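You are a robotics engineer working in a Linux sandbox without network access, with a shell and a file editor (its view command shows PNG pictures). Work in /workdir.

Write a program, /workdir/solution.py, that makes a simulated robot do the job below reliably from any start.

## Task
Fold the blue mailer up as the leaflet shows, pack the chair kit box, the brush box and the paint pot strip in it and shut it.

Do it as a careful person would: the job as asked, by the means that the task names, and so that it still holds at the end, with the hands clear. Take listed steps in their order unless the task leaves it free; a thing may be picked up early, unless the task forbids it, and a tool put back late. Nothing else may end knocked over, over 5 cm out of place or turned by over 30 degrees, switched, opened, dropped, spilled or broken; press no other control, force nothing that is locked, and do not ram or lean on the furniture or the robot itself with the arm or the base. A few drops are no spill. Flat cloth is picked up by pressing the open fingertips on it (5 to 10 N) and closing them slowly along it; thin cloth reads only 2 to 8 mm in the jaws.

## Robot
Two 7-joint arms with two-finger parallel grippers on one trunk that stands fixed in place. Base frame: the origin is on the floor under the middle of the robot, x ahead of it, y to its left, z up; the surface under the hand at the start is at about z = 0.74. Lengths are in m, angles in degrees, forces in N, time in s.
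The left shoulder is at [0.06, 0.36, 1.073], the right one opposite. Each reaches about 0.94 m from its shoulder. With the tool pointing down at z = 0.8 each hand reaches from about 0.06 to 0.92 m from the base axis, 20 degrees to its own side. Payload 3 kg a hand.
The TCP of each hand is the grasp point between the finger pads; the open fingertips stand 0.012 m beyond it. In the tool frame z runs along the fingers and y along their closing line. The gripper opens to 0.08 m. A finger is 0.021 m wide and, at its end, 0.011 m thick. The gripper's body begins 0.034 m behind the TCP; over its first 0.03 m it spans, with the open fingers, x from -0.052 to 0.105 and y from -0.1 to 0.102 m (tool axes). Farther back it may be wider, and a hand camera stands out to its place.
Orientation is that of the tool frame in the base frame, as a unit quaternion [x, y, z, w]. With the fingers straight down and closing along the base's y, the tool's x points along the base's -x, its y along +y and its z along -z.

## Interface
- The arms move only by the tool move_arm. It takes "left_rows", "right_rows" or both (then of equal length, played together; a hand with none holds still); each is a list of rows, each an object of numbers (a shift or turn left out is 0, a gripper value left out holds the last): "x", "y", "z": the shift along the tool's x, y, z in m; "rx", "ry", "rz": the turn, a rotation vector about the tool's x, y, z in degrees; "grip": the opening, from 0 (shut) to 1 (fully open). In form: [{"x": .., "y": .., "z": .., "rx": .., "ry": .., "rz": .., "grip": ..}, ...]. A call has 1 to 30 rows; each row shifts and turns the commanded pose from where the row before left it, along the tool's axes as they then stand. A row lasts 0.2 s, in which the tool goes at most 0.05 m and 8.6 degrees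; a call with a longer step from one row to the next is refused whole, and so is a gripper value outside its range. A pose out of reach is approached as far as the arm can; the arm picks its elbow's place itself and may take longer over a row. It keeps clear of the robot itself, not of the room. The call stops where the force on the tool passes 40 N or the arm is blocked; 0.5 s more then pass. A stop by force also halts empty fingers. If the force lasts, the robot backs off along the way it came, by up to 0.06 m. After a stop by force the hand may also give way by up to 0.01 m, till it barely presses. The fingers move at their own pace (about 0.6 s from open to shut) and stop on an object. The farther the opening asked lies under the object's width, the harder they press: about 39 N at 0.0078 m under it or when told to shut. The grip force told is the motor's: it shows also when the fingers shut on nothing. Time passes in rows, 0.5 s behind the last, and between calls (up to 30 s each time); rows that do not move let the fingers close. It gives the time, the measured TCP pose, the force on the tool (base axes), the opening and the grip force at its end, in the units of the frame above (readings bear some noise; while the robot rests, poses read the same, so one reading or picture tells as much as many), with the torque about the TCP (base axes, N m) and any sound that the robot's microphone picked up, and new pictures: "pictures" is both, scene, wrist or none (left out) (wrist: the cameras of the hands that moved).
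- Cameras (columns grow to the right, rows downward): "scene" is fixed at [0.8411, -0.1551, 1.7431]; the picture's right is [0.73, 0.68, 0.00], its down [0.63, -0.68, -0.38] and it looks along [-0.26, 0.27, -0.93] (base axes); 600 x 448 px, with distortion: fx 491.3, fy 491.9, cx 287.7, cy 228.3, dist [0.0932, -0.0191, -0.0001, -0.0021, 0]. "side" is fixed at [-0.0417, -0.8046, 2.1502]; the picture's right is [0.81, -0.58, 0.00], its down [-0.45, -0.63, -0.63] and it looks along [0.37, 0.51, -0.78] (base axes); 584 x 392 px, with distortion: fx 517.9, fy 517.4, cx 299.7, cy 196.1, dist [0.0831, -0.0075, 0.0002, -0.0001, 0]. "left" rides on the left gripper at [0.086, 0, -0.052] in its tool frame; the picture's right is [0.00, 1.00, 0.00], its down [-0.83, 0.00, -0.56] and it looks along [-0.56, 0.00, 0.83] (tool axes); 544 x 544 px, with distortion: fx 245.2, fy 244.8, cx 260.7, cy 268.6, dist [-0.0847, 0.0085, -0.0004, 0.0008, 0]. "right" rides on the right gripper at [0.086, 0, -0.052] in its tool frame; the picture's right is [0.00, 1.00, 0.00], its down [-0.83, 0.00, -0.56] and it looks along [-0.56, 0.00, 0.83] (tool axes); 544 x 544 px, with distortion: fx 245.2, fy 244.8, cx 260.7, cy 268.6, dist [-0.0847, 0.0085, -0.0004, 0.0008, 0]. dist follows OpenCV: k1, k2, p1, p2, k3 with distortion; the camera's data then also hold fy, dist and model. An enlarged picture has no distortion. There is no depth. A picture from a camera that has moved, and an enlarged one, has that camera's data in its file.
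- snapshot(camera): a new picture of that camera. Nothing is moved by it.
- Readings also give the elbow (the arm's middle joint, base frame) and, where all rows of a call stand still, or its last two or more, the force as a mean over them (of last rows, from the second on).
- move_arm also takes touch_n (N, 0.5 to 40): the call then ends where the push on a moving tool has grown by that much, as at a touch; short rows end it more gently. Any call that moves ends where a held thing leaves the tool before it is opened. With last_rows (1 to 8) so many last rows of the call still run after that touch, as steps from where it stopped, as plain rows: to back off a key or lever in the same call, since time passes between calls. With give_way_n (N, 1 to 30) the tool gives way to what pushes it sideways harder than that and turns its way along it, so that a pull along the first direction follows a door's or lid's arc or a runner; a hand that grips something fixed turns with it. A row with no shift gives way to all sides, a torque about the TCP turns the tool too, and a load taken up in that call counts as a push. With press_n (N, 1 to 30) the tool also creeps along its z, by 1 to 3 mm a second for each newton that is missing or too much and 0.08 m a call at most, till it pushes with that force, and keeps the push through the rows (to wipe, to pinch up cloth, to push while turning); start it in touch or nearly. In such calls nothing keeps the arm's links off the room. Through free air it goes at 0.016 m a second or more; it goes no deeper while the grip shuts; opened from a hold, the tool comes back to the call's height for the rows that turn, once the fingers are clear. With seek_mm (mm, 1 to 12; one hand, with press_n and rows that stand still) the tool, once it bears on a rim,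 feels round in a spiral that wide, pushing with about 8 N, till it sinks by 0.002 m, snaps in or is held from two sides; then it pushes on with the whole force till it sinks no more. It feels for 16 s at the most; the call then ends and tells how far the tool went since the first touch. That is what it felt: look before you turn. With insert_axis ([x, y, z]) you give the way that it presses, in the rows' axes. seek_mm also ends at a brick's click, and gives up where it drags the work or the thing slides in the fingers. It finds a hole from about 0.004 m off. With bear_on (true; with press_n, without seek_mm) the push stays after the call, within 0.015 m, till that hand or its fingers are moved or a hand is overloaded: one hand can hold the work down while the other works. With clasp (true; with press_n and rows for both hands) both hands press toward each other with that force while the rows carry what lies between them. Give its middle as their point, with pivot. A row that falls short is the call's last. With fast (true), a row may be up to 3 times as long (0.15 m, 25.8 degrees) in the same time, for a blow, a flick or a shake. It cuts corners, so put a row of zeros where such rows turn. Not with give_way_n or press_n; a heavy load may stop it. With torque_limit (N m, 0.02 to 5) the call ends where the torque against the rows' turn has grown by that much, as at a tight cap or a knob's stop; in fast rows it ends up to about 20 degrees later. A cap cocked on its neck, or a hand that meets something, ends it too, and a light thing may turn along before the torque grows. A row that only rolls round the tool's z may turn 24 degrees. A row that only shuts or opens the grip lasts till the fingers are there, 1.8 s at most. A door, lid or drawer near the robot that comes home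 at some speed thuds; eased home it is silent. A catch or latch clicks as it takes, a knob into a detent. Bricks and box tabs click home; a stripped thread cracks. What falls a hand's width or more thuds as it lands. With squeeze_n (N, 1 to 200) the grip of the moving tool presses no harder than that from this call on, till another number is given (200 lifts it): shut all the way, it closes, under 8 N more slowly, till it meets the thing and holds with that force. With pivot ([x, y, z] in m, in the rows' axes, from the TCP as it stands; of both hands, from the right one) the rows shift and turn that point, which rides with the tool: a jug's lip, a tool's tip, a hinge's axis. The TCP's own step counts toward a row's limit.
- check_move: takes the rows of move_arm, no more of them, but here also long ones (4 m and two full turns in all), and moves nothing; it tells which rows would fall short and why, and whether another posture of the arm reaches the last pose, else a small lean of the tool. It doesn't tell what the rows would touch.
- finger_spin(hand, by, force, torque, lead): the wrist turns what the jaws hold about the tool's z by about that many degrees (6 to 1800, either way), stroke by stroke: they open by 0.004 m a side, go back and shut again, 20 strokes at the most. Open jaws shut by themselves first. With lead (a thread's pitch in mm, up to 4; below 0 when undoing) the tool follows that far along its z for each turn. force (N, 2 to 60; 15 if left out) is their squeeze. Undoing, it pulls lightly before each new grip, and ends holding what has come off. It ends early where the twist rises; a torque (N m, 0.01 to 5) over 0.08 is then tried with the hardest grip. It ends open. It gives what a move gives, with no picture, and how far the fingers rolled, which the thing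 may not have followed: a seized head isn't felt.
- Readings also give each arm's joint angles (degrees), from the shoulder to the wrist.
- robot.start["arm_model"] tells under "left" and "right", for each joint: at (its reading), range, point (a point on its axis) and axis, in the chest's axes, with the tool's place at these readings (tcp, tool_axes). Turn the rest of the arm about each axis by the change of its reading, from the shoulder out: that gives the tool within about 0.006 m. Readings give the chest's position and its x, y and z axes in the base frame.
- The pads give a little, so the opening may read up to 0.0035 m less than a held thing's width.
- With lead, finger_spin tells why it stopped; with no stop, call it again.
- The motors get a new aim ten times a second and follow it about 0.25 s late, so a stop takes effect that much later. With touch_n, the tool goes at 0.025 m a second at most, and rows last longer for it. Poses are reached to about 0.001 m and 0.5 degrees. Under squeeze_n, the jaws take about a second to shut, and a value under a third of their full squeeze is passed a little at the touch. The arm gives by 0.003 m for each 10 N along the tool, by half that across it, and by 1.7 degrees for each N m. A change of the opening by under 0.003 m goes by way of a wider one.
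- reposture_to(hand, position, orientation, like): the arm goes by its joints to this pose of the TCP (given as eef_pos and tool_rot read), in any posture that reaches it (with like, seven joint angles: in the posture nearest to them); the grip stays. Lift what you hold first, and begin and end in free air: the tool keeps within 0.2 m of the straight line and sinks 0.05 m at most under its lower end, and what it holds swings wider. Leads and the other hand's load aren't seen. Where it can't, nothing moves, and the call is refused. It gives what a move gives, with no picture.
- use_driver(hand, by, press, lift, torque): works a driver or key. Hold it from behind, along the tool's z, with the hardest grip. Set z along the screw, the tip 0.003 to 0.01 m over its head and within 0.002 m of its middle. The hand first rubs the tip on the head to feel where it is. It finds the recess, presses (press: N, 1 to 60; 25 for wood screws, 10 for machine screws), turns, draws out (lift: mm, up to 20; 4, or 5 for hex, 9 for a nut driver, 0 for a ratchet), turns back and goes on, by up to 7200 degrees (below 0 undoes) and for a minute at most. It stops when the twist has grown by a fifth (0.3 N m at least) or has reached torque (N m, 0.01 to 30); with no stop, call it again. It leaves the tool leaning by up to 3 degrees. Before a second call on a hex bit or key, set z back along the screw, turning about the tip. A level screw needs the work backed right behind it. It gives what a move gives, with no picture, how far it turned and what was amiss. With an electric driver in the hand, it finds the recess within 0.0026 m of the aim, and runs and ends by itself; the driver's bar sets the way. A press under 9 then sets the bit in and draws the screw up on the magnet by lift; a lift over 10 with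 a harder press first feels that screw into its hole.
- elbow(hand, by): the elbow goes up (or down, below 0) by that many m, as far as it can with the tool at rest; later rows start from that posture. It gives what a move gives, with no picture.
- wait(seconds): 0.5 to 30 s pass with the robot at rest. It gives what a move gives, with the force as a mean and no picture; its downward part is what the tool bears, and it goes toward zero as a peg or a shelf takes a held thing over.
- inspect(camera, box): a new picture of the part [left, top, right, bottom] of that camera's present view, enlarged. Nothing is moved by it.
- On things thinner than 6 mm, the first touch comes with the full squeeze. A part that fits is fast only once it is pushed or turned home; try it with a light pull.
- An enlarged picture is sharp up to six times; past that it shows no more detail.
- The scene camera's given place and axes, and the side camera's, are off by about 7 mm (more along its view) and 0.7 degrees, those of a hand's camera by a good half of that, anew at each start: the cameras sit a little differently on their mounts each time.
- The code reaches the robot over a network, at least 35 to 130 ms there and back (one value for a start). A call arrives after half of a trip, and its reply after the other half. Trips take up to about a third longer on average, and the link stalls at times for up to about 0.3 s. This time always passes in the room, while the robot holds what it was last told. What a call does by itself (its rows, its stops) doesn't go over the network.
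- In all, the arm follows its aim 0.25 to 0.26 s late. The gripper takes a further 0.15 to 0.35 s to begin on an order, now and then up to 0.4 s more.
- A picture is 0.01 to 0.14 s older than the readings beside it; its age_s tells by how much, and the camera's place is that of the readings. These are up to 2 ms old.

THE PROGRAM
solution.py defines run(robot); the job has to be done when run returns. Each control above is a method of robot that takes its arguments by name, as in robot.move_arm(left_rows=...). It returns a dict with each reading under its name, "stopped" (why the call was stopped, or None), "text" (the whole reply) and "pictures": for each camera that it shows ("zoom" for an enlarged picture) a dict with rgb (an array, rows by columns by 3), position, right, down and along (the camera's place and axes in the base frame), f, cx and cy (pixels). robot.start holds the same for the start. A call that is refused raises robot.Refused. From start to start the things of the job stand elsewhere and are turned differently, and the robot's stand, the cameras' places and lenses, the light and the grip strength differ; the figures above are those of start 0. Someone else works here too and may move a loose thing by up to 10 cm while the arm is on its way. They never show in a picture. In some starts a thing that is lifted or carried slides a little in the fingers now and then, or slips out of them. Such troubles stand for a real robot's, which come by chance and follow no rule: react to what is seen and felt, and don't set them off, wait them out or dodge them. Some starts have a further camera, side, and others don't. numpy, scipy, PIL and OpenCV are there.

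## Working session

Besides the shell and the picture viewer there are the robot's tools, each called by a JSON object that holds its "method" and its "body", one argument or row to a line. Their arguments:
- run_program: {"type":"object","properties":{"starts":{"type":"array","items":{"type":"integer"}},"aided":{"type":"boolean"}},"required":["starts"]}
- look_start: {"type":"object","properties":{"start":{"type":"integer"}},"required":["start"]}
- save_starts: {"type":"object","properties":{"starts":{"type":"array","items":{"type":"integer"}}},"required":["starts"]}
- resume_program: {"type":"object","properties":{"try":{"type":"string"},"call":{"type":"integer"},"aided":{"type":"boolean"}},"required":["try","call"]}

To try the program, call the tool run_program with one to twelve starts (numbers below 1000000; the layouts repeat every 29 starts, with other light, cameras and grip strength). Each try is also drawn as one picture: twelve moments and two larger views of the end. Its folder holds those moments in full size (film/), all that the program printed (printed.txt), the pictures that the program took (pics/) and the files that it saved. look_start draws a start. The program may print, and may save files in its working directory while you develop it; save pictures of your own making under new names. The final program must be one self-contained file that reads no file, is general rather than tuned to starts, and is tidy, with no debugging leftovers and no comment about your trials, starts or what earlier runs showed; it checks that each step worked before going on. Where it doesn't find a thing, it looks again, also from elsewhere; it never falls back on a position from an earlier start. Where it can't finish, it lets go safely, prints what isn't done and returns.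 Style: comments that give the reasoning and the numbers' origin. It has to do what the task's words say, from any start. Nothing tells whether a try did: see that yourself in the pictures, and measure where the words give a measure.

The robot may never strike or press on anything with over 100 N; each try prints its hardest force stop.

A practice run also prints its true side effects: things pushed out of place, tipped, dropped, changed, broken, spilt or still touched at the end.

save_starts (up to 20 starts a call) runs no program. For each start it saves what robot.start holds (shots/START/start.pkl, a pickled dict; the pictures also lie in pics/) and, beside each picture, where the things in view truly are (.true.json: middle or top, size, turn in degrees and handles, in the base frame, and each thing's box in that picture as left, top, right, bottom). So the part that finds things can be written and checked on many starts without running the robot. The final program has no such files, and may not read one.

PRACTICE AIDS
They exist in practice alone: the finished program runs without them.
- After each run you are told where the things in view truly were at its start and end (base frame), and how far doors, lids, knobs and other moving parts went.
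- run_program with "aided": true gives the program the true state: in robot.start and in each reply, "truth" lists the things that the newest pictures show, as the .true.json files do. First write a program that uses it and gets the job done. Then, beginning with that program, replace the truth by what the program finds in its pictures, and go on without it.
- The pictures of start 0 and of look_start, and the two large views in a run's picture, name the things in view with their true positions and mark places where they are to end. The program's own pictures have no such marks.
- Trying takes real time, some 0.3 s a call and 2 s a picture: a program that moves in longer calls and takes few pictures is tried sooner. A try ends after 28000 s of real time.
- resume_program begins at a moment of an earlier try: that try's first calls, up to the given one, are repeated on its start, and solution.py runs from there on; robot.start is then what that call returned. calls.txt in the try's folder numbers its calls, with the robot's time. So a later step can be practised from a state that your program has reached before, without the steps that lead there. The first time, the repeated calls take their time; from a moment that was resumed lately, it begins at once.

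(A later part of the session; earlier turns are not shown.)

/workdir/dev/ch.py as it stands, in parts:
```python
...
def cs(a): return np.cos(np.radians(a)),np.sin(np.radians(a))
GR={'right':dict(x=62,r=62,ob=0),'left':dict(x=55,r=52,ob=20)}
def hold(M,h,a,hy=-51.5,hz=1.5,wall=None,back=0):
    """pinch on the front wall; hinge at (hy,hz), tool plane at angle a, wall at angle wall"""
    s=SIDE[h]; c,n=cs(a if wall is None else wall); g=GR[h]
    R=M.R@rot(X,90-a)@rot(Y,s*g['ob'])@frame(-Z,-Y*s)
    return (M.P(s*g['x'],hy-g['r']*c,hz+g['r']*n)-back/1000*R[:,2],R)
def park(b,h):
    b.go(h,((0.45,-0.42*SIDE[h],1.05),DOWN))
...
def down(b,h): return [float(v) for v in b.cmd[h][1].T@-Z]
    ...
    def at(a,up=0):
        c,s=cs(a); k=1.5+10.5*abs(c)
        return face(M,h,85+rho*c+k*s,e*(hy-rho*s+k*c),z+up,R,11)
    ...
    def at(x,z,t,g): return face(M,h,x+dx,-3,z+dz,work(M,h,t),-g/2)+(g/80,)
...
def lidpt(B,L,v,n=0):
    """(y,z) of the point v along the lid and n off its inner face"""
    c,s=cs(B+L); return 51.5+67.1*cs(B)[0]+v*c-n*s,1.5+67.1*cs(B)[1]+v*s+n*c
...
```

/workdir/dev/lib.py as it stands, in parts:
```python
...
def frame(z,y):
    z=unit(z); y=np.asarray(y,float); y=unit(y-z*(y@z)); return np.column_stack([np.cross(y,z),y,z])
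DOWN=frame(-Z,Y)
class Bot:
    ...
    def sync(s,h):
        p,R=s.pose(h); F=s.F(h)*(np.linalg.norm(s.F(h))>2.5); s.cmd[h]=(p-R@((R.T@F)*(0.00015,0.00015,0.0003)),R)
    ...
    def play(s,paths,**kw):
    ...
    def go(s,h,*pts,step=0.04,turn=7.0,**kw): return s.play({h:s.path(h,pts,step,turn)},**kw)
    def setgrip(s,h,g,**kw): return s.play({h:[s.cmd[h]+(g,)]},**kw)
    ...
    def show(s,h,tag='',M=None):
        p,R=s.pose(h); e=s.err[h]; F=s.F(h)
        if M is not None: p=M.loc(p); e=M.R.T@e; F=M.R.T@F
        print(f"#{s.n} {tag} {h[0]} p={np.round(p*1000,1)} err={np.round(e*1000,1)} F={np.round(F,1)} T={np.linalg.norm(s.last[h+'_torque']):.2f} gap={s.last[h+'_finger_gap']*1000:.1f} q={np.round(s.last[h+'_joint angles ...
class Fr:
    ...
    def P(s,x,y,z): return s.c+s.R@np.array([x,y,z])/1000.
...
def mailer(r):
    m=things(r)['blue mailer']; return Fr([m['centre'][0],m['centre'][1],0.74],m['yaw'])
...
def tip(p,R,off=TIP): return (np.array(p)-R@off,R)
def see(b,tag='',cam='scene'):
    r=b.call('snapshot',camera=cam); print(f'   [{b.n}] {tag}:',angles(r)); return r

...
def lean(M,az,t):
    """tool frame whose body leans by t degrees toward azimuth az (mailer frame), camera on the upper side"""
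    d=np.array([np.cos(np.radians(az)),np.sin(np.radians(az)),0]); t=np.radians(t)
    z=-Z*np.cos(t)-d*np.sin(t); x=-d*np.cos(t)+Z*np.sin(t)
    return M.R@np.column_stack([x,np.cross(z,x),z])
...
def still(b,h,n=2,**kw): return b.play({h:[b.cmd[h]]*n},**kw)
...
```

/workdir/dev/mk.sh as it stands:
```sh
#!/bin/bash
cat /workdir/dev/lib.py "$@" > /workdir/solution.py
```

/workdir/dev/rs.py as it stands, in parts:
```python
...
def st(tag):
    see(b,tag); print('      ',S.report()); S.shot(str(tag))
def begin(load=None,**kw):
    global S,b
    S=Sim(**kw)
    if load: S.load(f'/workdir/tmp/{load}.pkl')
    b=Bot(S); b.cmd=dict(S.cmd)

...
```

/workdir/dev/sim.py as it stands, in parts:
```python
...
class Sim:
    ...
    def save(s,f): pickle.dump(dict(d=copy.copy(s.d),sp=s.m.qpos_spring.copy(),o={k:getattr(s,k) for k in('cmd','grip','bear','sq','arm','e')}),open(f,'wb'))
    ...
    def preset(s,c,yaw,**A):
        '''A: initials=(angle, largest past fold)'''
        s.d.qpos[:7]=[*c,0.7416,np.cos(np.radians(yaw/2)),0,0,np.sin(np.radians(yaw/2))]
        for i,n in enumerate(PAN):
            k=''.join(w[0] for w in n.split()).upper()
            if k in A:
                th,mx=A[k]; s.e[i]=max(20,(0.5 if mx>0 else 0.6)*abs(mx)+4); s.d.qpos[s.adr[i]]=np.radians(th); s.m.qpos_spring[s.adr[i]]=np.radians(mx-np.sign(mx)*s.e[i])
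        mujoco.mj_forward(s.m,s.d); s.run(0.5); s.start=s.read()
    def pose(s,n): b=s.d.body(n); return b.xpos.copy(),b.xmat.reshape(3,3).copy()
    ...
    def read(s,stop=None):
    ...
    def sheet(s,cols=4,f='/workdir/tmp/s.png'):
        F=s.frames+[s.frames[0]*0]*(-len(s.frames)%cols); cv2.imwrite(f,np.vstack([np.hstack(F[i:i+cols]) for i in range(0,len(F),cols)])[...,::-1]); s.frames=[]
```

```bash
cd /workdir; cat >> dev/ch.py <<'E'
def side_pin(b,M,h,y=0,N=22,x=84.5):
    R=lean(M,90-90*SIDE[h],82); at=lambda x,z: tip(M.P(SIDE[h]*x,y,z),R,np.array([-0.0105,0,0.012]))
    b.go(h,at(x+70,120)+(0,),at(x,95)); b.go(h,at(x,74),step=0.01)
    still(b,h,4,press_n=6,insert_axis=down(b,h)); still(b,h,5,press_n=N,insert_axis=down(b,h),bear_on=True); b.sync(h); b.show(h,'side pin',M)
def side_unpin(b,M,h):
    p,R=b.cmd[h]; b.go(h,(p+0.02*Z,R),(p+M.R@X*SIDE[h]*0.1+0.09*Z,R),(M.P(SIDE[h]*300,-30,230),DOWN))
def wingpose(M,h,B,lam,a,n,phi,gap=0,v=52,off=None):
    """tool turned by phi about the wing's crease; the TCP, or with off the outer finger's end, at (a,n)"""
    s=SIDE[h]; V=np.array([0,*cs(lam)]); N=np.cross(X,V); c,k=cs(phi)
    z=-(s*X*c+N*k); R=M.R@np.column_stack([-V,np.cross(z,-V),z]); p=M.P(s*(77.2+a),*lidpt(B,lam-B,v,n))
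    return ((p,R) if off is None else tip(p,R,np.array([0,-s*(gap/2+off)/1000,0.012])))+(gap/80,)
def wing(b,M,h,st,B=84,lam=35,end=-15):
    W=lambda *a,**k: wingpose(M,h,B,*a,**k)
    arc=lambda w,phi,g: W(lam,47*cs(w)[0],47*cs(w)[1],phi,g)
    b.go(h,W(lam,110,70,60,70),W(lam,85,25,38,70),arc(0,38,70),step=0.03); st('round wing')
    b.play({h:[arc(38*u,38,70-64*u) for u in np.linspace(0.1,1,10)]}); b.setgrip(h,0); st('pinch')
    b.play({h:[arc(w,w,0) for w in np.linspace(44,104,10)]}); b.show(h,'',M); st('104')
    def push(w,l,phi,g=26): c,s=cs(w); return W(l,38*c+1.5*s,38*s-1.5*c,phi,g,off=0)
    b.play({h:[push(104,lam,104,g) for g in (8,14,20,26,26)]}); st('opened')
    b.play({h:[push(104+46*u,lam+(end+10-lam)*u,104-20*u) for u in np.linspace(0.1,1,10)]}); st('150')
    b.play({h:[W(end+10-10*u,-32-4*u,20-19*u,84,26,off=0) for u in np.linspace(0.2,1,5)]}); b.show(h,'',M); st('flat')
    b.play({h:[push(160-70*u,end+(lam-end)*u,84) for u in np.linspace(0.1,1,10)]}); st('back')
    b.go(h,W(lam,10,85,84,26,off=0),W(lam,90,110,84,26,off=0),step=0.02); st('wing')
E
python3 dev/rs.py <<'E'
begin(c=(0.55,0.07),items=True)
A={k:(89.5,172) for k in('LFE','LBE','RFE','RBE')}
A.update({s+k:(89.7,95) for s in'LR' for k in('OW','WT','IW')})
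S.preset((0.55,0.07),-90,FW=(85,146),BW=(85,140),L=(-45,-105),TF=(56,105),**A); b=Bot(S); b.cmd=dict(S.cmd)
S.views=((-120,25),)
st('start'); M=mailer(S.read())
park(b,'left'); park(b,'right')
side_pin(b,M,'left'); st('pin'); S.save('tmp/t1.pkl')
wing(b,M,'right',st); S.save('tmp/t2.pkl'); S.sheet(4)
E
```

```text
   [1] start: BW=85 FW=85 LBE=90 LFE=90 LIW=90 LOW=89 LWT=90 L=-45 RBE=90 RFE=90 RIW=90 ROW=89 RWT=90 | [0.55, 0.07, 0.7415] yaw -90.0 tilt 0
       LBE/LIW:1 LBE/LOW:0 LFE/LIW:1 LFE/LOW:0 RBE/RIW:1 RBE/ROW:0 RFE/RIW:1 RFE/ROW:0 base/LT:1 base/RT:1 peak 0 
#7 side pin l p=[-95.4   0.   82. ] err=[-0.5  0.   0.8] F=[-0.2  0.2 22. ].23 gap=-0.0 q=[-11, 39, 11, 123, 83, 76, 19]
   [8] pin: BW=84 FW=84 LBE=90 LFE=90 LIW=90 LOW=89 LWT=90 L=-45 RBE=90 RFE=90 RIW=90 ROW=89 RWT=90 | [0.5489, 0.0656, 0.7419] yaw -91.5 tilt 0
       LBE/LIW:1 LBE/LOW:0 LFE/LIW:1 Lbody/LLW:1 Lt/LWT:11 RBE/RIW:1 RBE/ROW:0 RFE/RIW:1 RFE/ROW:0 base/LT:1 base/RT:1 peak 22 
   [10] round wing: BW=84 FW=84 LBE=90 LFE=90 LIW=90 LOW=89 LWT=90 L=-45 RBE=90 RFE=90 RIW=90 ROW=89 RWT=90 | [0.5489, 0.0656, 0.7418] yaw -91.5 tilt 0
       LBE/LIW:1 LFE/LIW:1 Lt/LWT:11 RBE/RIW:1 RFE/RIW:1 base/LT:1 base/RT:1 peak 2 
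   [13] pinch: BW=82 FW=81 LBE=90 LFE=89 LIW=90 LOW=89 LWT=90 L=-46 RBE=89 RFE=90 RIW=90 RLW=36 ROW=89 RWT=90 | [0.546, 0.0645, 0.7429] yaw -91.6 tilt 1
       LBE/LIW:3 LBE/LOW:1 LFE/LIW:3 LFE/LOW:1 LFE/LWT:4 Lbody/LLW:2 Lt/LOW:14 Lt/LWT:22 RBE/RIW:2 RBE/ROW:1 RFE/RIW:1 RFE/ROW:1 RFE/RWT:3 Rs/RLW:18 Rt/RLW:53 base/LT:1 base/RT:1 peak 3 
#14  r p=[ 67.8  75.3 135.6] err=[2.  0.4 0.2] F=[14.9  1.7  4.3].70 gap=3.0 q=[46, 59, 3, 60, 134, -33, -104]
   [15] 104: BW=86 FW=81 LBE=90 LFE=90 LIW=90 LLW=-4 LOW=89 LWT=90 L=-50 RBE=90 RFE=90 RIW=90 RLW=105 ROW=89 RWT=89 | [0.5476, 0.0651, 0.7444] yaw -90.1 tilt 2
       LBE/LIW:4 LBE/LOW:1 LFE/LIW:4 LFE/LOW:0 LFE/LWT:3 Lbody/LLW:8 Lt/LOW:15 Lt/LWT:6 RBE/RIW:3 RBE/ROW:1 RFE/RIW:1 RFE/ROW:1 RFE/RWT:4 Rs/RLW:15 Rt/RLW:45 base/LT:2 base/RT:1 peak 16 {'lim right j6': -33, 'REACH right': 174, 'armgap': 19}
   [17] opened: BW=86 FW=81 LBE=90 LFE=90 LIW=90 LLW=-6 LOW=89 LWT=90 L=-50 RBE=90 RFE=90 RIW=90 RLW=112 ROW=89 RWT=89 | [0.5475, 0.0651, 0.7425] yaw -90.2 tilt 1
       LBE/LIW:2 LBE/LOW:0 LFE/LIW:1 LFE/LOW:0 LFE/LWT:0 Lbody/LLW:5 Lt/LOW:12 RBE/RIW:1 RBE/ROW:0 Rt/RLW:3 base/LT:1 base/RT:1 peak 15 {'REACH right': 186, 'lim right j6': -33, 'armgap': 12}
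   [19] 150: BW=81 FW=81 LBE=90 LFE=90 LIW=90 LOW=89 LWT=90 L=-85 RBE=90 RFE=90 RIW=90 RLW=154 ROW=89 RWT=90 | [0.5476, 0.065, 0.7416] yaw -90.1 tilt 0
       LBE/LIW:2 LBE/LOW:1 LBE/LWT:2 LFE/LIW:1 LFE/LOW:0 LFE/LWT:1 Lbody/LLW:4 Lt/LOW:11 RBE/RIW:2 RBE/ROW:1 RBE/RWT:2 RFE/RIW:1 RFE/ROW:1 RFE/RWT:0 Rt/RLW:3 base/LT:1 base/RT:1 peak 3 {'REACH right': 368, 'lim right j6': -33, 'armgap': 22}
#20  r p=[ 29.5 112.6  69. ] err=[-0.1  0.2  0.4] F=[1.1 0.9 2.5].08 gap=26.1 q=[7, 90, 97, 45, 88, -33, -119]
   [21] flat: BW=81 FW=81 LBE=90 LFE=90 LIW=90 LOW=89 LWT=90 L=-98 RBE=90 RFE=90 RIW=90 RLW=178 ROW=89 RWT=89 | [0.5476, 0.0651, 0.7415] yaw -90.1 tilt 0
       LBE/LIW:1 LBE/LOW:0 LBE/LWT:2 LFE/LIW:1 LFE/LOW:0 LFE/LWT:0 Lt/LOW:11 RBE/RIW:1 RBE/ROW:0 RBE/RWT:2 RFE/RIW:1 RFE/ROW:0 Rt/RLW:3 base/LT:1 base/RT:1 peak 3 {'REACH right': 399, 'lim right j6': -33}
   [23] back: BW=81 FW=81 LBE=90 LFE=90 LIW=90 LOW=89 LWT=90 L=-55 RBE=90 RFE=90 RIW=90 RLW=96 ROW=89 RWT=89 | [0.5476, 0.0651, 0.7417] yaw -90.1 tilt 0
       LBE/LIW:1 LBE/LOW:0 LBE/LWT:2 LFE/LIW:1 LFE/LOW:0 LFE/LWT:0 Lbody/LLW:0 Lt/LOW:11 RBE/RIW:1 RBE/ROW:0 RBE/RWT:2 RFE/RIW:1 RFE/ROW:0 RFE/RWT:0 Rt/RLW:2 base/LT:1 base/RT:1 peak 2 {'REACH right': 371, 'lim right j6': -29, 'armgap': 65}
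   [25] wing: BW=81 FW=81 LBE=90 LFE=90 LIW=90 LOW=89 LWT=90 L=-55 RBE=90 RFE=90 RIW=90 RLW=95 ROW=89 RWT=89 | [0.5476, 0.0651, 0.7417] yaw -90.1 tilt 0
       LBE/LIW:1 LBE/LOW:0 LBE/LWT:2 LFE/LIW:1 LFE/LOW:0 LFE/LWT:0 Lt/LOW:11 RBE/RIW:1 RBE/ROW:0 RBE/RWT:2 RFE/RIW:1 RFE/ROW:0 RFE/RWT:0 base/LT:1 base/RT:1 peak 1 {'lim right j6': -28}
```

View /workdir/tmp/s.png

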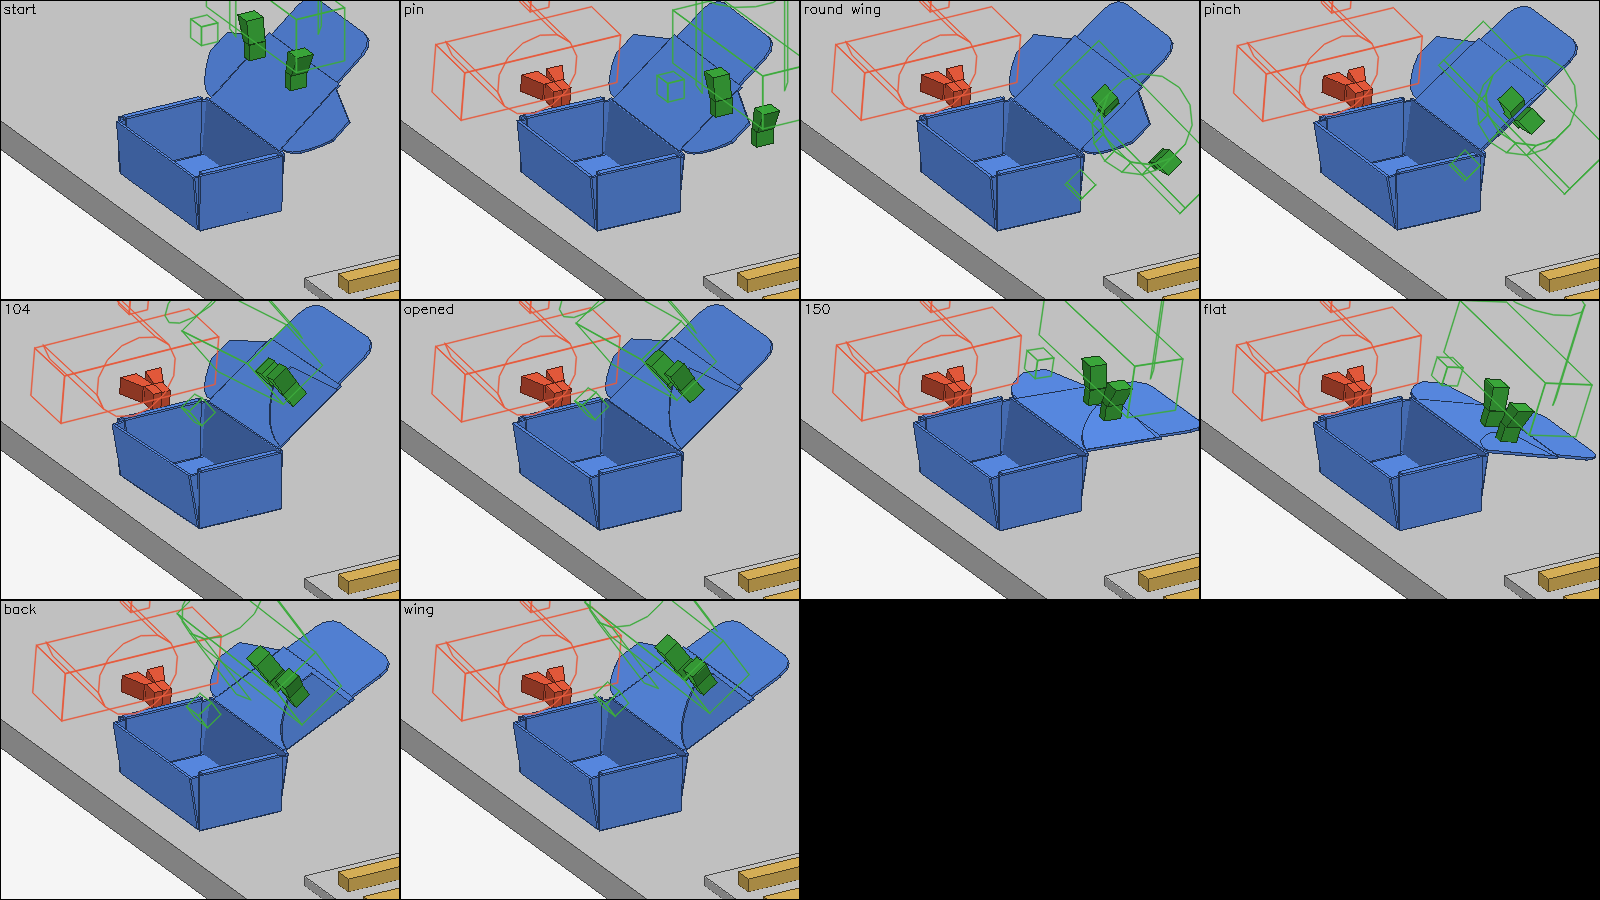

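```bash
cd /workdir; python3 - <<'E'
s=open('dev/ch.py').read()
s=s.replace("z=-(s*X*c+N*k); R=M.R@np.column_stack([-V,np.cross(z,-V),z]); p=","y=s*N*c-X*k; R=M.R@frame(np.cross(-Y,y),y); p=")
s=s.replace("def side_pin(b,M,h,y=0,","def side_pin(b,M,h,y=-22,")
s=s.replace("arc(38*u,38,70-64*u) for u in np.linspace(0.1,1,10)]}); b.setgrip(h,0); st('pinch')","arc(38*u,38,70-62*u) for u in np.linspace(0.1,1,10)]}); st('pinch')")
s=s.replace("arc(w,w,0) for w in np.linspace(44,104,10)","arc(w,w,8) for w in np.linspace(44,104,10)")
open('dev/ch.py','w').write(s)
E
cat > tmp/p1.py <<'E'
def locked(c=(0.55,0.07),**k):
    global b
    begin(c=c,items=True,**k)
    A={k:(89.5,172) for k in('LFE','LBE','RFE','RBE')}
    A.update({s+k:(89.7,95) for s in'LR' for k in('OW','WT','IW')})
    S.preset(c,-90,FW=(85,146),BW=(85,140),L=(-45,-105),T=(56,105),**A); b=Bot(S); b.cmd=dict(S.cmd)
    S.views=((-120,25),)
E
python3 dev/rs.py <<'E' | sed -E 's/ (L|R)(BE|FE|IW|OW|WT)=(89|90)//g; s/ [LR][BF]E\/[LR][IO]W:[0-9]//g; s/ base\/[LR]T:1//g'
exec(open('/workdir/tmp/p1.py').read()); locked()
st('start'); M=mailer(S.read())
park(b,'left'); park(b,'right')
side_pin(b,M,'left'); st('pin'); S.save('tmp/t1.pkl')
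wing(b,M,'right',st); S.save('tmp/t2.pkl')
side_unpin(b,M,'left'); side_pin(b,M,'right'); st('swap')
wing(b,M,'left',st,lam=28); side_unpin(b,M,'right'); side_pin(b,M,'left'); st('swap'); S.save('tmp/t3.pkl')
S.sheet(5)
E
```

```text
   [1] start: BW=85 FW=85 L=-45 T=54 | [0.55, 0.07, 0.7415] yaw -90.0 tilt 0
       peak 0 
#7 side pin l p=[-95.1 -22.   81.4] err=[-0.2 -0.   0.4] F=[ 0.7 -0.2 22. ].22 gap=-0.0 q=[-10, 38, 10, 127, 84, 77, 17]
   [8] pin: BW=84 FW=85 LIW=81 LWT=98 L=-45 T=53 | [0.5497, 0.0698, 0.7421] yaw -90.2 tilt 0
       Lt/LWT:11 base/LT:3 peak 22 
   [10] round wing: BW=84 FW=84 LIW=81 LWT=98 L=-45 T=53 | [0.5497, 0.0699, 0.7422] yaw -90.2 tilt 0
       LBE/LWT:1 Lt/LWT:11 peak 2 
   [12] pinch: BW=84 FW=84 LIW=81 LWT=99 L=-44 RLW=27 T=52 | [0.5496, 0.0698, 0.7432] yaw -90.3 tilt 1
       LBE/LWT:3 LFE/LWT:0 Lt/LWT:12 Rt/RLW:3 base/LT:3 peak 1 
#13  r p=[ 65.7  74.9 135.3] err=[-0.1 -0.  -0.1] F=[1.6 0.1 0.4].02 gap=8.2 q=[41, 38, -8, 91, -6, 57, 46]
   [14] 104: BW=84 FW=84 LBE=91 LIW=80 LWT=99 L=-46 RLW=98 T=52 | [0.5498, 0.0699, 0.7449] yaw -90.1 tilt 2
       LBE/LWT:4 LFE/LWT:1 Lt/LWT:12 Rt/RLW:3 base/LT:3 peak 2 
   [16] opened: BW=84 FW=84 LIW=80 LWT=99 L=-49 RLW=99 T=52 | [0.5501, 0.0699, 0.7453] yaw -90.0 tilt 3
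       LBE/LWT:5 LFE/LWT:1 Lt/LWT:11 Rt/RLW:2 base/LT:2 peak 2 
   [18] 150: BW=84 FW=84 LIW=81 LWT=98 L=-85 RLW=146 T=52 | [0.5548, 0.072, 0.7415] yaw -86.8 tilt 0
       LBE/LWT:4 LFE/LWT:1 Lt/LWT:16 Rt/RLW:11 base/LT:7 peak 6 
#19  r p=[ 29.4 109.4  69.9] err=[-0.1  0.1  0.9] F=[0.2 0.5 2.8].04 gap=26.0 q=[26, 49, 8, 86, -2, 42, 35]
   [20] flat: BW=84 FW=84 LIW=82 LWT=98 L=-112 RLW=172 T=52 | [0.5538, 0.0721, 0.7415] yaw -87.4 tilt 0
       LBE/LWT:3 Lt/LWT:16 Rt/RLW:12 base/LT:3 peak 7 {'armgap': 69}
   [22] back: BW=84 FW=84 LIW=81 LWT=98 L=-54 RLW=91 T=51 | [0.5537, 0.0721, 0.7419] yaw -87.5 tilt 0
       LBE/LWT:3 Lt/LWT:15 Rt/RLW:3 base/LT:3 peak 2 
   [24] wing: BW=84 FW=84 LIW=81 LWT=98 L=-54 RLW=91 T=51 | [0.5537, 0.0721, 0.742] yaw -87.4 tilt 0
       LBE/LWT:4 LFE/LWT:1 Lt/LWT:14 peak 1 
#29 side pin r p=[ 95.2 -22.   81.5] err=[0.3 0.  0.4] F=[-0.6  0.  22. ].24 gap=-0.0 q=[-10, 44, 29, 122, 93, 60, 16]
   [30] swap: BW=84 FW=84 LIW=83 LWT=96 L=-54 RIW=82 RLW=90 RWT=97 T=51 | [0.5538, 0.072, 0.7419] yaw -87.4 tilt 0
       LBE/LWT:1 RBE/RWT:3 RFE/RWT:1 Rt/RWT:14 peak 22 
   [32] round wing: BW=84 FW=84 LIW=83 LWT=96 L=-53 RIW=82 RLW=90 RWT=97 T=51 | [0.5538, 0.072, 0.7419] yaw -87.4 tilt 0
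       LBE/LWT:1 RBE/RWT:4 RFE/RWT:1 Rt/RWT:14 peak 2 
   [34] pinch: BW=84 FW=84 LIW=83 LLW=27 LWT=96 L=-47 RIW=82 RLW=90 RWT=98 T=51 | [0.5536, 0.072, 0.743] yaw -87.3 tilt 1
       LBE/LWT:0 Ls/LLW:1 Lt/LLW:3 RBE/RWT:5 RFE/RWT:2 Rt/RWT:15 base/RT:2 peak 2 
#35  l p=[-65.9  83.1 132.8] err=[-0.1  0.1 -0.1] F=[-3.   0.5  0.6].03 gap=8.3 q=[33, 29, -10, 108, -9, 48, 37]
   [36] 104: BW=84 FW=84 LIW=83 LLW=103 LWT=96 L=-43 RBE=91 RFE=91 RIW=81 RLW=90 RWT=98 T=51 | [0.5554, 0.0712, 0.7453] yaw -88.5 tilt 3
       Lt/LLW:4 RBE/RWT:6 RFE/RWT:4 Rt/RWT:14 base/RT:3 peak 4 
   [38] opened: BW=84 FW=84 LIW=83 LLW=101 LWT=96 L=-43 RIW=81 RLW=90 RWT=99 T=50 | [0.5581, 0.0698, 0.7445] yaw -90.2 tilt 2
       Lt/LLW:3 RBE/RWT:5 RFE/RWT:4 Rt/RWT:13 base/RT:4 peak 3 
   [40] 150: BW=83 FW=84 LIW=85 LLW=125 LWT=95 L=-73 RIW=82 RLW=90 RWT=97 T=50 | [0.5701, 0.0614, 0.7415] yaw -98.7 tilt 0
       Lbody/LLW:8 Ls/LLW:4 Lt/LLW:17 RBE/RWT:4 RFE/RWT:3 Rt/RWT:20 base/RT:6 peak 13 
#41  l p=[-31.6 111.1  79.9] err=[-2.1  1.7 10.9] F=[-10.9  12.5  36.6].15 gap=29.0 q=[15, 39, 8, 105, 1, 35, 22]
   [42] flat: BW=90 FW=84 LIW=87 LLW=138 LWT=93 L=-132 RIW=83 RLW=90 RWT=97 T=50 | [0.5699, 0.0606, 0.7415] yaw -98.7 tilt 0
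       Ls/LLW:9 Lt/LLW:50 RBE/RWT:3 RFE/RWT:1 Rt/RWT:20 base/RT:4 peak 39 {'armgap': 69}
   [44] back: BW=83 FW=84 LIW=88 LLW=72 LWT=92 L=-64 RIW=82 RLW=89 RWT=97 T=50 | [0.5716, 0.0591, 0.7415] yaw -100.1 tilt 0
       Lt/LLW:29 RBE/RWT:2 RFE/RWT:1 Rt/RWT:21 base/LT:2 base/RT:5 peak 39 
   [46] wing: BW=84 FW=84 LIW=88 LLW=72 LWT=92 L=-64 RIW=82 RLW=89 RWT=97 T=50 | [0.5717, 0.0591, 0.7415] yaw -100.1 tilt 0
       RBE/RWT:2 RFE/RWT:2 Rt/RWT:21 peak 1 
#51 side pin l p=[-95.4 -22.   80.4] err=[-0.5 -0.   0.7] F=[-0.3 -0.4 22. ].30 gap=-0.0 q=[-14, 38, 14, 127, 83, 75, 17]
   [52] swap: BW=83 FW=83 LIW=88 LLW=71 LWT=92 L=-63 RIW=84 RLW=89 RWT=95 T=50 | [0.5717, 0.0592, 0.7419] yaw -100.1 tilt 0
       Lt/LOW:22 RBE/RWT:1 RFE/RWT:1 peak 22 
```

```bash
cd /workdir; cat >> dev/ch.py <<'E'
def grab(b,M,h,N=12,a=87):
    GR[h].update(x=55,r=57,ob=30); p,R=hold(M,h,a,hz=1.5)
    b.go(h,(p-0.06*R[:,2]+0.06*Z,R,0.6),(p-0.04*R[:,2],R)); b.go(h,(p,R),step=0.02); b.setgrip(h,0)
    b.go(h,hold(M,h,90,hz=1.5)); still(b,h,5,press_n=N,insert_axis=down(b,h),bear_on=True); b.sync(h); b.show(h,'grab',M)
def letgo(b,M,h):
    p,R=b.pose(h); b.go(h,(p,R)); b.setgrip(h,0.4); b.go(h,(p-0.07*R[:,2],R),(M.P(SIDE[h]*280,-50,230),DOWN))
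def wing(b,M,h,st,B=86,lam=35,end=-22):
    W=lambda *a,**k: wingpose(M,h,B,*a,v=57,**k)
    arc=lambda w,phi,g: W(lam,50*cs(w)[0],50*cs(w)[1],phi,g)
    b.go(h,W(lam,110,70,60,70),W(lam,85,25,38,70),arc(0,38,70),step=0.03); st('round wing')
    b.play({h:[arc(38*u,38,70-62*u) for u in np.linspace(0.1,1,10)]}); st('pinch')
    b.play({h:[arc(w,w,8) for w in np.linspace(44,104,10)]}); b.show(h,'',M); st('104')
    def push(w,l,phi,g=20):
        c,s=cs(w); return W(l,43*c+1.5*s+11*cs(max(0,min(90,(w-phi-70)*5)))[1]*-1,43*s-1.5*c,phi,g,off=0)
    b.play({h:[push(104,lam,104,g) for g in (12,16,20,20)]})
    b.play({h:[push(104+50*u,lam+(end+14-lam)*u,104-4*u) for u in np.linspace(0.1,1,10)]}); st('154')
    b.play({h:[W(end+14-14*u,-40-8*u,20-19*u,100-10*u,20,off=0) for u in np.linspace(0.2,1,5)]}); b.show(h,'',M); st('flat')
    b.play({h:[push(160-70*u,end+(lam-8-end)*u,90) for u in np.linspace(0.1,1,10)]}); st('back')
    b.go(h,W(lam,10,85,84,20,off=0),W(lam,90,110,84,20,off=0),step=0.02); st('wing')
E
cat > dev/f <<'E'
#!/bin/bash
sed -E 's/ (L|R)(BE|FE|IW|OW|WT)=(89|90|91)//g; s/ [LR][BF]E\/[LR](IW|OW|WT):[0-9]//g; s/ base[01]*\/[LR]T:[0-9]//g' | awk '/^   \[/{if(p)print p; p=$0; next} /^      /{sub(/^ +/," ");print p $0; p=""; next} {if(p)print p; p=""; print} END{if(p)print p}'
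E
chmod +x dev/f
python3 dev/rs.py <<'E' | dev/f
exec(open('/workdir/tmp/p1.py').read()); locked()
M=mailer(S.read())
park(b,'left'); park(b,'right')
grab(b,M,'left'); st('pin'); S.save('tmp/t1.pkl')
wing(b,M,'right',st); S.save('tmp/t2.pkl')
letgo(b,M,'left'); park(b,'right'); grab(b,M,'right'); st('swap')
wing(b,M,'left',st,lam=28); letgo(b,M,'right'); side_pin(b,M,'left'); st('swap'); S.save('tmp/t3.pkl')
S.sheet(5)
E
```

```text
#7 grab l p=[-55.  -51.5  58.4] err=[-0.1  0.  -0.2] F=[ 4.   0.5 11.9].11 gap=2.8 q=[19, 23, 8, 136, 73, 25, -133]
   [8] pin: BW=81 FW=90 L=-45 T=53 | [0.5501, 0.0706, 0.7415] yaw -90.1 tilt 0 Lt/FW:26 peak 13 {'low left': 37}
   [10] round wing: BW=81 FW=90 L=-45 T=53 | [0.5501, 0.0706, 0.7415] yaw -90.1 tilt 0 Lt/FW:26 peak 2 {'low left': 37}
   [12] pinch: BW=81 FW=90 L=-35 RLW=30 T=52 | [0.5505, 0.071, 0.7417] yaw -89.9 tilt 0 Lt/FW:27 Rt/RLW:4 peak 2 {'low left': 37}
#13  r p=[ 65.1  75.1 141. ] err=[0.  0.  0.2] F=[1.4 0.2 0.3].02 gap=8.1 q=[41, 38, -7, 91, -6, 58, 47]
   [14] 104: BW=81 FW=90 L=-36 RLW=101 T=50 | [0.5507, 0.0713, 0.7415] yaw -89.7 tilt 0 Lt/FW:27 Rt/RLW:2 peak 2 {'low left': 37, 'armgap': 48}
   [17] 154: BW=81 FW=90 L=-85 RLW=157 T=50 | [0.551, 0.0716, 0.7415] yaw -89.4 tilt 0 Lt/FW:27 Rt/RLW:3 peak 3 {'armgap': 27, 'low left': 36}
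#18  r p=[ 19.3 109.5  60.1] err=[0.1 0.1 0.1] F=[0.6 0.8 2.4].04 gap=20.1 q=[29, 52, 6, 81, -7, 48, 38]
   [19] flat: BW=81 FW=90 L=-112 RLW=180 T=50 | [0.551, 0.0715, 0.7415] yaw -89.4 tilt 0 Lt/FW:27 Rt/RLW:3 Rt/lid:2 peak 4 {'armgap': 20, 'low left': 36}
   [21] back: BW=81 FW=90 L=-56 RLW=95 T=50 | [0.5505, 0.0714, 0.7415] yaw -89.7 tilt 0 Lt/FW:27 Rt/RLW:3 peak 2 {'armgap': 36, 'low left': 36}
   [23] wing: BW=81 FW=90 L=-56 RLW=95 T=50 | [0.5505, 0.0714, 0.7415] yaw -89.7 tilt 0 Lt/FW:27 peak 1 {'low left': 36, 'armgap': 66}
#32 grab r p=[ 55.1 -51.5  58.3] err=[ 0.   0.  -0.5] F=[-3.6  0.  11.9].08 gap=2.8 q=[20, 32, 21, 125, 63, 14, -114]
   [33] swap: BW=81 FW=90 L=-54 RLW=95 T=50 | [0.5502, 0.0715, 0.7415] yaw -89.9 tilt 0 Lt/FW:26 Rt/FW:26 peak 12 {'low left': 37, 'low right': 37}
   [35] round wing: BW=81 FW=90 L=-54 RLW=94 T=50 | [0.5502, 0.0715, 0.7415] yaw -89.9 tilt 0 Rt/FW:26 peak 2 {'low right': 37}
   [37] pinch: BW=81 FW=90 LLW=31 L=-41 RLW=94 T=50 | [0.5503, 0.0712, 0.7416] yaw -90.0 tilt 0 Lt/LLW:3 Rt/FW:27 peak 2 {'low right': 37}
#38  l p=[-65.4  83.8 138.1] err=[-0.2  0.1  0. ] F=[-2.1  0.3 -0.1].03 gap=8.2 q=[32, 29, -9, 108, -9, 49, 37]
   [39] 104: BW=81 FW=90 LLW=103 L=-41 RLW=94 T=50 | [0.5512, 0.0706, 0.7416] yaw -90.5 tilt 0 Lt/LLW:2 Rt/FW:27 peak 2 {'low right': 37, 'armgap': 48}
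   [42] 154: BW=81 FW=90 LLW=157 L=-87 RLW=87 T=50 | [0.5514, 0.0702, 0.7415] yaw -90.8 tilt 0 Lt/LLW:3 Rt/FW:27 peak 3 {'armgap': 27, 'low right': 36}
#43  l p=[-19.2 109.5  60.2] err=[-0.   0.1  0.2] F=[-0.6  0.9  2.4].05 gap=20.1 q=[19, 41, 6, 101, -6, 38, 28]
   [44] flat: BW=81 FW=90 LLW=180 L=-112 RLW=85 T=50 | [0.5513, 0.0703, 0.7415] yaw -90.7 tilt 0 Lt/LLW:3 Lt/lid:1 Rt/FW:27 peak 4 {'armgap': 20, 'low right': 36}
   [46] back: BW=81 FW=90 LLW=95 L=-56 RLW=85 T=50 | [0.5508, 0.0704, 0.7415] yaw -90.4 tilt 0 Lt/LLW:3 Rt/FW:26 peak 2 {'armgap': 36, 'low right': 36}
   [48] wing: BW=81 FW=90 LLW=95 L=-56 RLW=85 T=50 | [0.5508, 0.0704, 0.7415] yaw -90.4 tilt 0 Rt/FW:26 peak 1 {'low right': 35}
#55 side pin l p=[-95.1 -22.   81.8] err=[-0.2 -0.   0.6] F=[ 0.7 -0.1 22. ].24 gap=-0.0 q=[-14, 38, 14, 127, 83, 75, 17]
   [56] swap: BW=81 FW=89 LIW=87 LLW=95 LWT=92 L=-55 RLW=85 T=50 | [0.5507, 0.0704, 0.7416] yaw -90.4 tilt 0 7 Lt/LWT:11 Rt/FW:26 peak 22 {'low right': 37}
```

```bash
cd /workdir; cat >> dev/ch.py <<'E'
PUSH=np.array([(-10,42,100,0),(-23,38,85,.15),(-35,32,72,.35),(-46,25,66,.55),(-54,16,66,.75),(-57,6,66,1)])
def wing(b,M,h,st,B=86,lam=35,end=-22):
    W=lambda *a,**k: wingpose(M,h,B,*a,v=57,**k)
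    arc=lambda w,phi,g: W(lam,50*cs(w)[0],50*cs(w)[1],phi,g)
    b.go(h,W(lam,110,70,60,70),W(lam,85,25,38,70),arc(0,38,70),step=0.03); st('round wing')
    b.play({h:[arc(38*u,38,70-62*u) for u in np.linspace(0.1,1,10)]}); st('pinch')
    b.play({h:[arc(w,w,8) for w in np.linspace(44,100,10)]}); b.show(h,'',M); st('100')
    push=lambda a,n,phi,u,g=24,l=lam: W(l+(end-l)*u,a,n,phi,g,off=0)
    b.play({h:[push(*PUSH[0],g) for g in (12,16,20,24)]})
    b.go(h,*[push(*k) for k in PUSH[1:4]],step=0.008,turn=4); st('150')
    b.go(h,*[push(*k) for k in PUSH[4:]],step=0.008,turn=4); b.show(h,'',M); st('flat')
    b.go(h,*[push(a,n,66,u,l=lam-8) for a,n,_,u in PUSH[-2::-1]],step=0.012); st('back')
    b.go(h,W(lam,10,50,66,24,off=0),W(lam,20,85,66,24,off=0),W(lam,90,110,66,24,off=0),step=0.02); st('wing')
E
python3 dev/rs.py <<'E' | dev/f
exec(open('/workdir/tmp/p1.py').read()); locked()
M=mailer(S.read())
park(b,'left'); park(b,'right')
grab(b,M,'left'); st('pin'); S.save('tmp/t1.pkl')
wing(b,M,'right',st); S.save('tmp/t2.pkl')
letgo(b,M,'left'); park(b,'right'); grab(b,M,'right'); st('swap')
wing(b,M,'left',st,lam=28); letgo(b,M,'right'); side_pin(b,M,'left'); st('swap'); S.save('tmp/t3.pkl')
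S.sheet(5)
E
```

```text
#7 grab l p=[-55.  -51.5  58.4] err=[-0.1  0.  -0.2] F=[ 4.   0.5 11.9].11 gap=2.8 q=[19, 23, 8, 136, 73, 25, -133]
   [8] pin: BW=81 FW=90 L=-45 T=53 | [0.5501, 0.0706, 0.7415] yaw -90.1 tilt 0 Lt/FW:26 peak 13 {'low left': 37}
   [10] round wing: BW=81 FW=90 L=-45 T=53 | [0.5501, 0.0706, 0.7415] yaw -90.1 tilt 0 Lt/FW:26 peak 2 {'low left': 37}
   [12] pinch: BW=81 FW=90 L=-35 RLW=30 T=52 | [0.5505, 0.071, 0.7417] yaw -89.9 tilt 0 Lt/FW:27 Rt/RLW:4 peak 2 {'low left': 37}
#13  r p=[ 68.6  74.7 141.5] err=[0. 0. 0.] F=[ 1.4  0.2 -0.1].02 gap=8.1 q=[39, 36, -6, 94, -4, 54, 42]
   [14] 100: BW=81 FW=90 L=-36 RLW=97 T=51 | [0.5507, 0.0713, 0.7415] yaw -89.7 tilt 0 Lt/FW:27 Rt/RLW:2 peak 2 {'low left': 36, 'armgap': 53}
   [17] 150: BW=81 FW=90 L=-77 RLW=151 T=51 | [0.5511, 0.0717, 0.7415] yaw -89.3 tilt 0 Lt/FW:27 Rt/RLW:3 peak 3 {'armgap': 51, 'low left': 36}
#18  r p=[ 13.8 113.2  68.8] err=[-0.   0.1  0.6] F=[0.7 0.8 3.1].07 gap=23.9 q=[18, 50, 17, 90, 13, 31, 26]
   [19] flat: BW=81 FW=90 L=-110 RLW=180 T=51 | [0.5509, 0.0717, 0.7415] yaw -89.3 tilt 0 Lt/FW:27 Rt/RLW:3 Rt/lid:1 peak 4 {'armgap': 51, 'low left': 36}
   [21] back: BW=81 FW=90 L=-56 RLW=104 T=51 | [0.5505, 0.0716, 0.7415] yaw -89.6 tilt 0 Lt/FW:26 Rt/RLW:4 peak 3 {'armgap': 56, 'low left': 36}
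   [23] wing: BW=81 FW=90 L=-54 RLW=95 T=51 | [0.5505, 0.0716, 0.7415] yaw -89.6 tilt 0 Lt/FW:26 peak 1 {'low left': 35}
#32 grab r p=[ 55.1 -51.5  58.3] err=[ 0.1  0.  -0.5] F=[-3.5 -0.1 11.9].08 gap=2.8 q=[18, 33, 23, 125, 61, 13, -113]
   [33] swap: BW=81 FW=90 L=-52 RLW=95 T=51 | [0.5502, 0.0717, 0.7415] yaw -89.9 tilt 0 Lt/FW:26 Rt/FW:26 peak 12 {'low left': 36, 'low right': 37}
   [35] round wing: BW=81 FW=90 L=-52 RLW=95 T=50 | [0.5502, 0.0716, 0.7415] yaw -89.9 tilt 0 Rt/FW:26 peak 2 {'low right': 37}
   [37] pinch: BW=81 FW=90 LLW=31 L=-41 RLW=94 T=50 | [0.5504, 0.0714, 0.7416] yaw -90.0 tilt 0 Lt/LLW:9 Rt/FW:26 peak 1 {'low right': 37}
#38  l p=[-68.7  83.4 138.7] err=[-0.2  0.   0. ] F=[-2.   0.3 -0.2].03 gap=8.2 q=[30, 28, -8, 110, -6, 46, 32]
   [39] 100: BW=81 FW=90 LLW=98 L=-40 RLW=94 T=50 | [0.5512, 0.0709, 0.7417] yaw -90.6 tilt 0 Lt/LLW:2 Rt/FW:27 peak 2 {'low right': 37, 'armgap': 54}
   [42] 150: BW=81 FW=90 LLW=152 L=-79 RLW=94 T=50 | [0.5513, 0.0705, 0.7415] yaw -90.8 tilt 0 Lt/LLW:4 Rt/FW:27 peak 3 {'armgap': 51, 'low right': 36}
#43  l p=[-13.7 113.2  68.7] err=[0.1 0.1 0.4] F=[-0.5  0.7  2.6].06 gap=23.9 q=[6, 41, 17, 106, 22, 29, 9]
   [44] flat: BW=80 FW=90 LLW=180 L=-110 RLW=94 T=50 | [0.5512, 0.0705, 0.7415] yaw -90.8 tilt 0 Lt/LLW:3 Rt/FW:27 peak 4 {'armgap': 51, 'low right': 36}
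   [46] back: BW=80 FW=90 LLW=107 L=-60 RLW=94 T=51 | [0.5508, 0.0707, 0.7415] yaw -90.4 tilt 0 Lt/LLW:4 Rt/FW:26 peak 3 {'armgap': 56, 'low right': 36}
   [48] wing: BW=80 FW=90 LLW=95 L=-54 RLW=94 T=50 | [0.5508, 0.0707, 0.7415] yaw -90.4 tilt 0 Rt/FW:26 peak 1 {'low right': 36}
#55 side pin l p=[-95.1 -22.   81.8] err=[-0.2 -0.   0.6] F=[ 0.8 -0.1 22. ].24 gap=-0.0 q=[-14, 38, 14, 127, 83, 75, 17]
   [56] swap: BW=81 FW=89 LIW=87 LLW=95 LWT=92 L=-53 RLW=93 T=50 | [0.5507, 0.0707, 0.7416] yaw -90.4 tilt 0 8 Lt/LWT:11 Rt/FW:26 peak 22 {'low right': 37}
```

```bash
cd /workdir; tail -1 runs/043_start25/calls.txt; cat > dev/e22.py <<'E'
def run(robot):
    b=Bot(robot)
    def st(tag): see(b,tag,'side')
    M=Fr([0.536,0.065,0.74],-91)
    grab(b,M,'right'); st('grab')
    wing(b,M,'left',st,B=86,lam=50)
    park(b,'left'); st('end'); see(b,'scene')
E
dev/mk.sh dev/ch.py dev/e22.py
```

```text
188 274.1 s move_arm
```

{"method": "resume_program", "body": {
  "try": "043_start25",
  "call": 188,
  "aided": true
}}

```text
start 25: the program crashed; ended at 293 s after 13 calls; force stops 0; side effects: mailer front is still touched; mailer left dust is still touched; picture: runs/044_start25/film.png
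truly, at the start (base frame, m): blue mailer middle [0.596, 0.073, 0.741], turned -99.0 degrees; chair kit box middle [0.525, -0.408, 0.76], turned -6.0 degrees; blue mailer inside top [0.6, 0.073, 0.743], turned -99.0 degrees; brush box middle [0.534, -0.324, 0.76], turned -6.0 degrees; paint pot strip middle [0.542, -0.249, 0.76], turned -6.0 degrees; blue mailer left back ear middle [0.694, 0.167, 0.741], turned to 0.0 degrees (shut 90.0, open 0.0); blue mailer left outer wall middle [0.614, 0.194, 0.741], turned to -0.0 degrees (shut 90.0, open 0.0); blue mailer back wall middle [0.68, 0.061, 0.741], turned to -0.0 degrees (shut 90.0, open 0.0); blue mailer left wall top middle [0.619, 0.231, 0.741], turned to -0.0 degrees (shut 90.0, open 0.0); blue mailer left front ear middle [0.529, 0.192, 0.741], turned to -0.0 degrees (shut 90.0, open 0.0); blue mailer left inner wall middle [0.625, 0.266, 0.741], turned to -0.0 degrees (shut 90.0, open 0.0); blue mailer left lid wing middle [0.777, 0.149, 0.741], turned to 0.0 degrees (shut 90.0, open 0.0); blue mailer front wall middle [0.512, 0.086, 0.741], turned to 0.0 degrees (shut 90.0, open 0.0); blue mailer lid middle [0.762, 0.048, 0.741], turned to -0.0 degrees (shut 90.0, open 0.0); blue mailer right back ear middle [0.662, -0.045, 0.741], turned to 0.0 degrees (shut 90.0, open 0.0); blue mailer right outer wall middle [0.578, -0.047, 0.741], turned to -0.0 degrees (shut 90.0, open 0.0)
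truly, at the end (base frame, m): blue mailer middle [0.537, 0.064, 0.742], turned -91.0 degrees; chair kit box middle [0.525, -0.408, 0.76], turned -6.0 degrees; blue mailer inside top [0.541, 0.064, 0.744], turned -91.0 degrees; brush box middle [0.534, -0.324, 0.76], turned -6.0 degrees; paint pot strip middle [0.542, -0.249, 0.76], turned -6.0 degrees; blue mailer left lid wing middle [0.6, 0.141, 0.864], turned to 87.5 degrees (shut 90.0, open 0.0); blue mailer front wall middle [0.486, 0.065, 0.775], turned to 90.6 degrees (shut 90.0, open 0.0); blue mailer right front ear middle [0.481, -0.042, 0.773], turned to -5.8 degrees (shut 90.0, open 0.0); blue mailer lid middle [0.619, 0.063, 0.85], turned to -34.1 degrees (shut 90.0, open 0.0); blue mailer left wall top middle [0.538, 0.149, 0.809], turned to 88.0 degrees (shut 90.0, open 0.0); blue mailer right outer wall middle [0.535, -0.058, 0.742], turned to 0.4 degrees (shut 90.0, open 0.0); blue mailer tuck flap middle [0.66, 0.062, 0.918], turned to 11.1 degrees (shut 90.0, open 0.0); blue mailer left back ear middle [0.568, 0.149, 0.775], turned to 89.4 degrees (shut 90.0, open 0.0); blue mailer back wall middle [0.589, 0.063, 0.776], turned to 88.0 degrees (shut 90.0, open 0.0); blue mailer right back ear middle [0.588, -0.044, 0.775], turned to -0.8 degrees (shut 90.0, open 0.0); blue mailer left inner wall middle [0.538, 0.146, 0.777], turned to 91.4 degrees (shut 90.0, open 0.0)
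truly, parts that move: blue mailer left back ear turns from 90 (shut) to 0 (open) degrees: 0 at the start, 0 to 89.4 on the way, 89.4 at the end; blue mailer left outer wall turns from 90 (shut) to 0 (open) degrees: -0 at the start, -0 to 90.4 on the way, 89.6 at the end; blue mailer back wall turns from 90 (shut) to 0 (open) degrees: -0 at the start, -0 to 89.6 on the way, 88 at the end; blue mailer left wall top turns from 90 (shut) to 0 (open) degrees: -0 at the start, -0 to 89.1 on the way, 88 at the end; blue mailer left front ear turns from 90 (shut) to 0 (open) degrees: -0 at the start, -0 to 91.1 on the way, 89.5 at the end; blue mailer left inner wall turns from 90 (shut) to 0 (open) degrees: -0 at the start, -0 to 98.6 on the way, 91.4 at the end; blue mailer left lid wing turns from 90 (shut) to 0 (open) degrees: 0 at the start, -1.3 to 87.6 on the way, 87.5 at the end; blue mailer front wall turns from 90 (shut) to 0 (open) degrees: 0 at the start, 0 to 90.6 on the way, 90.6 at the end
Traceback (most recent call last):
  File "solution.py", line 329, in run
    wing(b,M,'left',st,B=86,lam=50)
    ~~~~^^^^^^^^^^^^^^^^^^^^^^^^^^^
  File "solution.py", line 319, in wing
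    b.play({h:[push(*PUSH[0],g) for g in (12,16,20,24)]})
    ~~~~~~^^^^^^^^^^^^^^^^^^^^^^^^^^^^^^^^^^^^^^^^^^^^^^^
  File "solution.py", line 42, in play
    s.last=s.r.move_arm(**a,**kw); s.n+=1
           ~~~~~~~~~~~~^^^^^^^^^^
Refused: row 1 steps farther than a row can; nothing moved
```

```bash
cd /workdir; dev/lg
```

```text
/workdir/runs/044_start25
#5 grab r p=[ 54.6 -50.4  58.6] err=[-0.1  0.7 -0.5] F=[-0.  -3.9 12.5] T=0.22 gap=2.8 q=[9, 33, 33, 129, 56, 8, -109]
   [6] grab: BW=89 FW=90 LFE=90 LIW=91 LOW=90 LWT=89 RFE=-6 | [0.537, 0.064, 0.742] yaw -91.0 tilt 0
   [8] round wing: BW=89 FW=90 LIW=91 LOW=90 LWT=89 L=-39 RFE=-6 | [0.537, 0.064, 0.742] yaw -91.0 tilt 0
   [10] pinch: BW=89 FW=90 LIW=91 LLW=31 LOW=90 LWT=88 L=-35 RFE=-6 | [0.537, 0.064, 0.742] yaw -91.0 tilt 0
   left hand out of reach, approached as far as the arm can: row 9 (row 9: the arm would meet the other arm; short by 0.003 m and 3.0 degrees)
#11  l p=[-76.7  54.5 144.3] err=[-8.1 -0.6  0.5] F=[-0.6  0.3 -0.3] T=0.04 gap=7.3 q=[-12, 24, 35, 121, -22, 40, 36]
   [12] 100: BW=88 FW=91 LIW=91 LLW=88 LOW=90 LWT=88 L=-34 RFE=-6 TF=11 | [0.537, 0.064, 0.742] yaw -91.0 tilt 1
```

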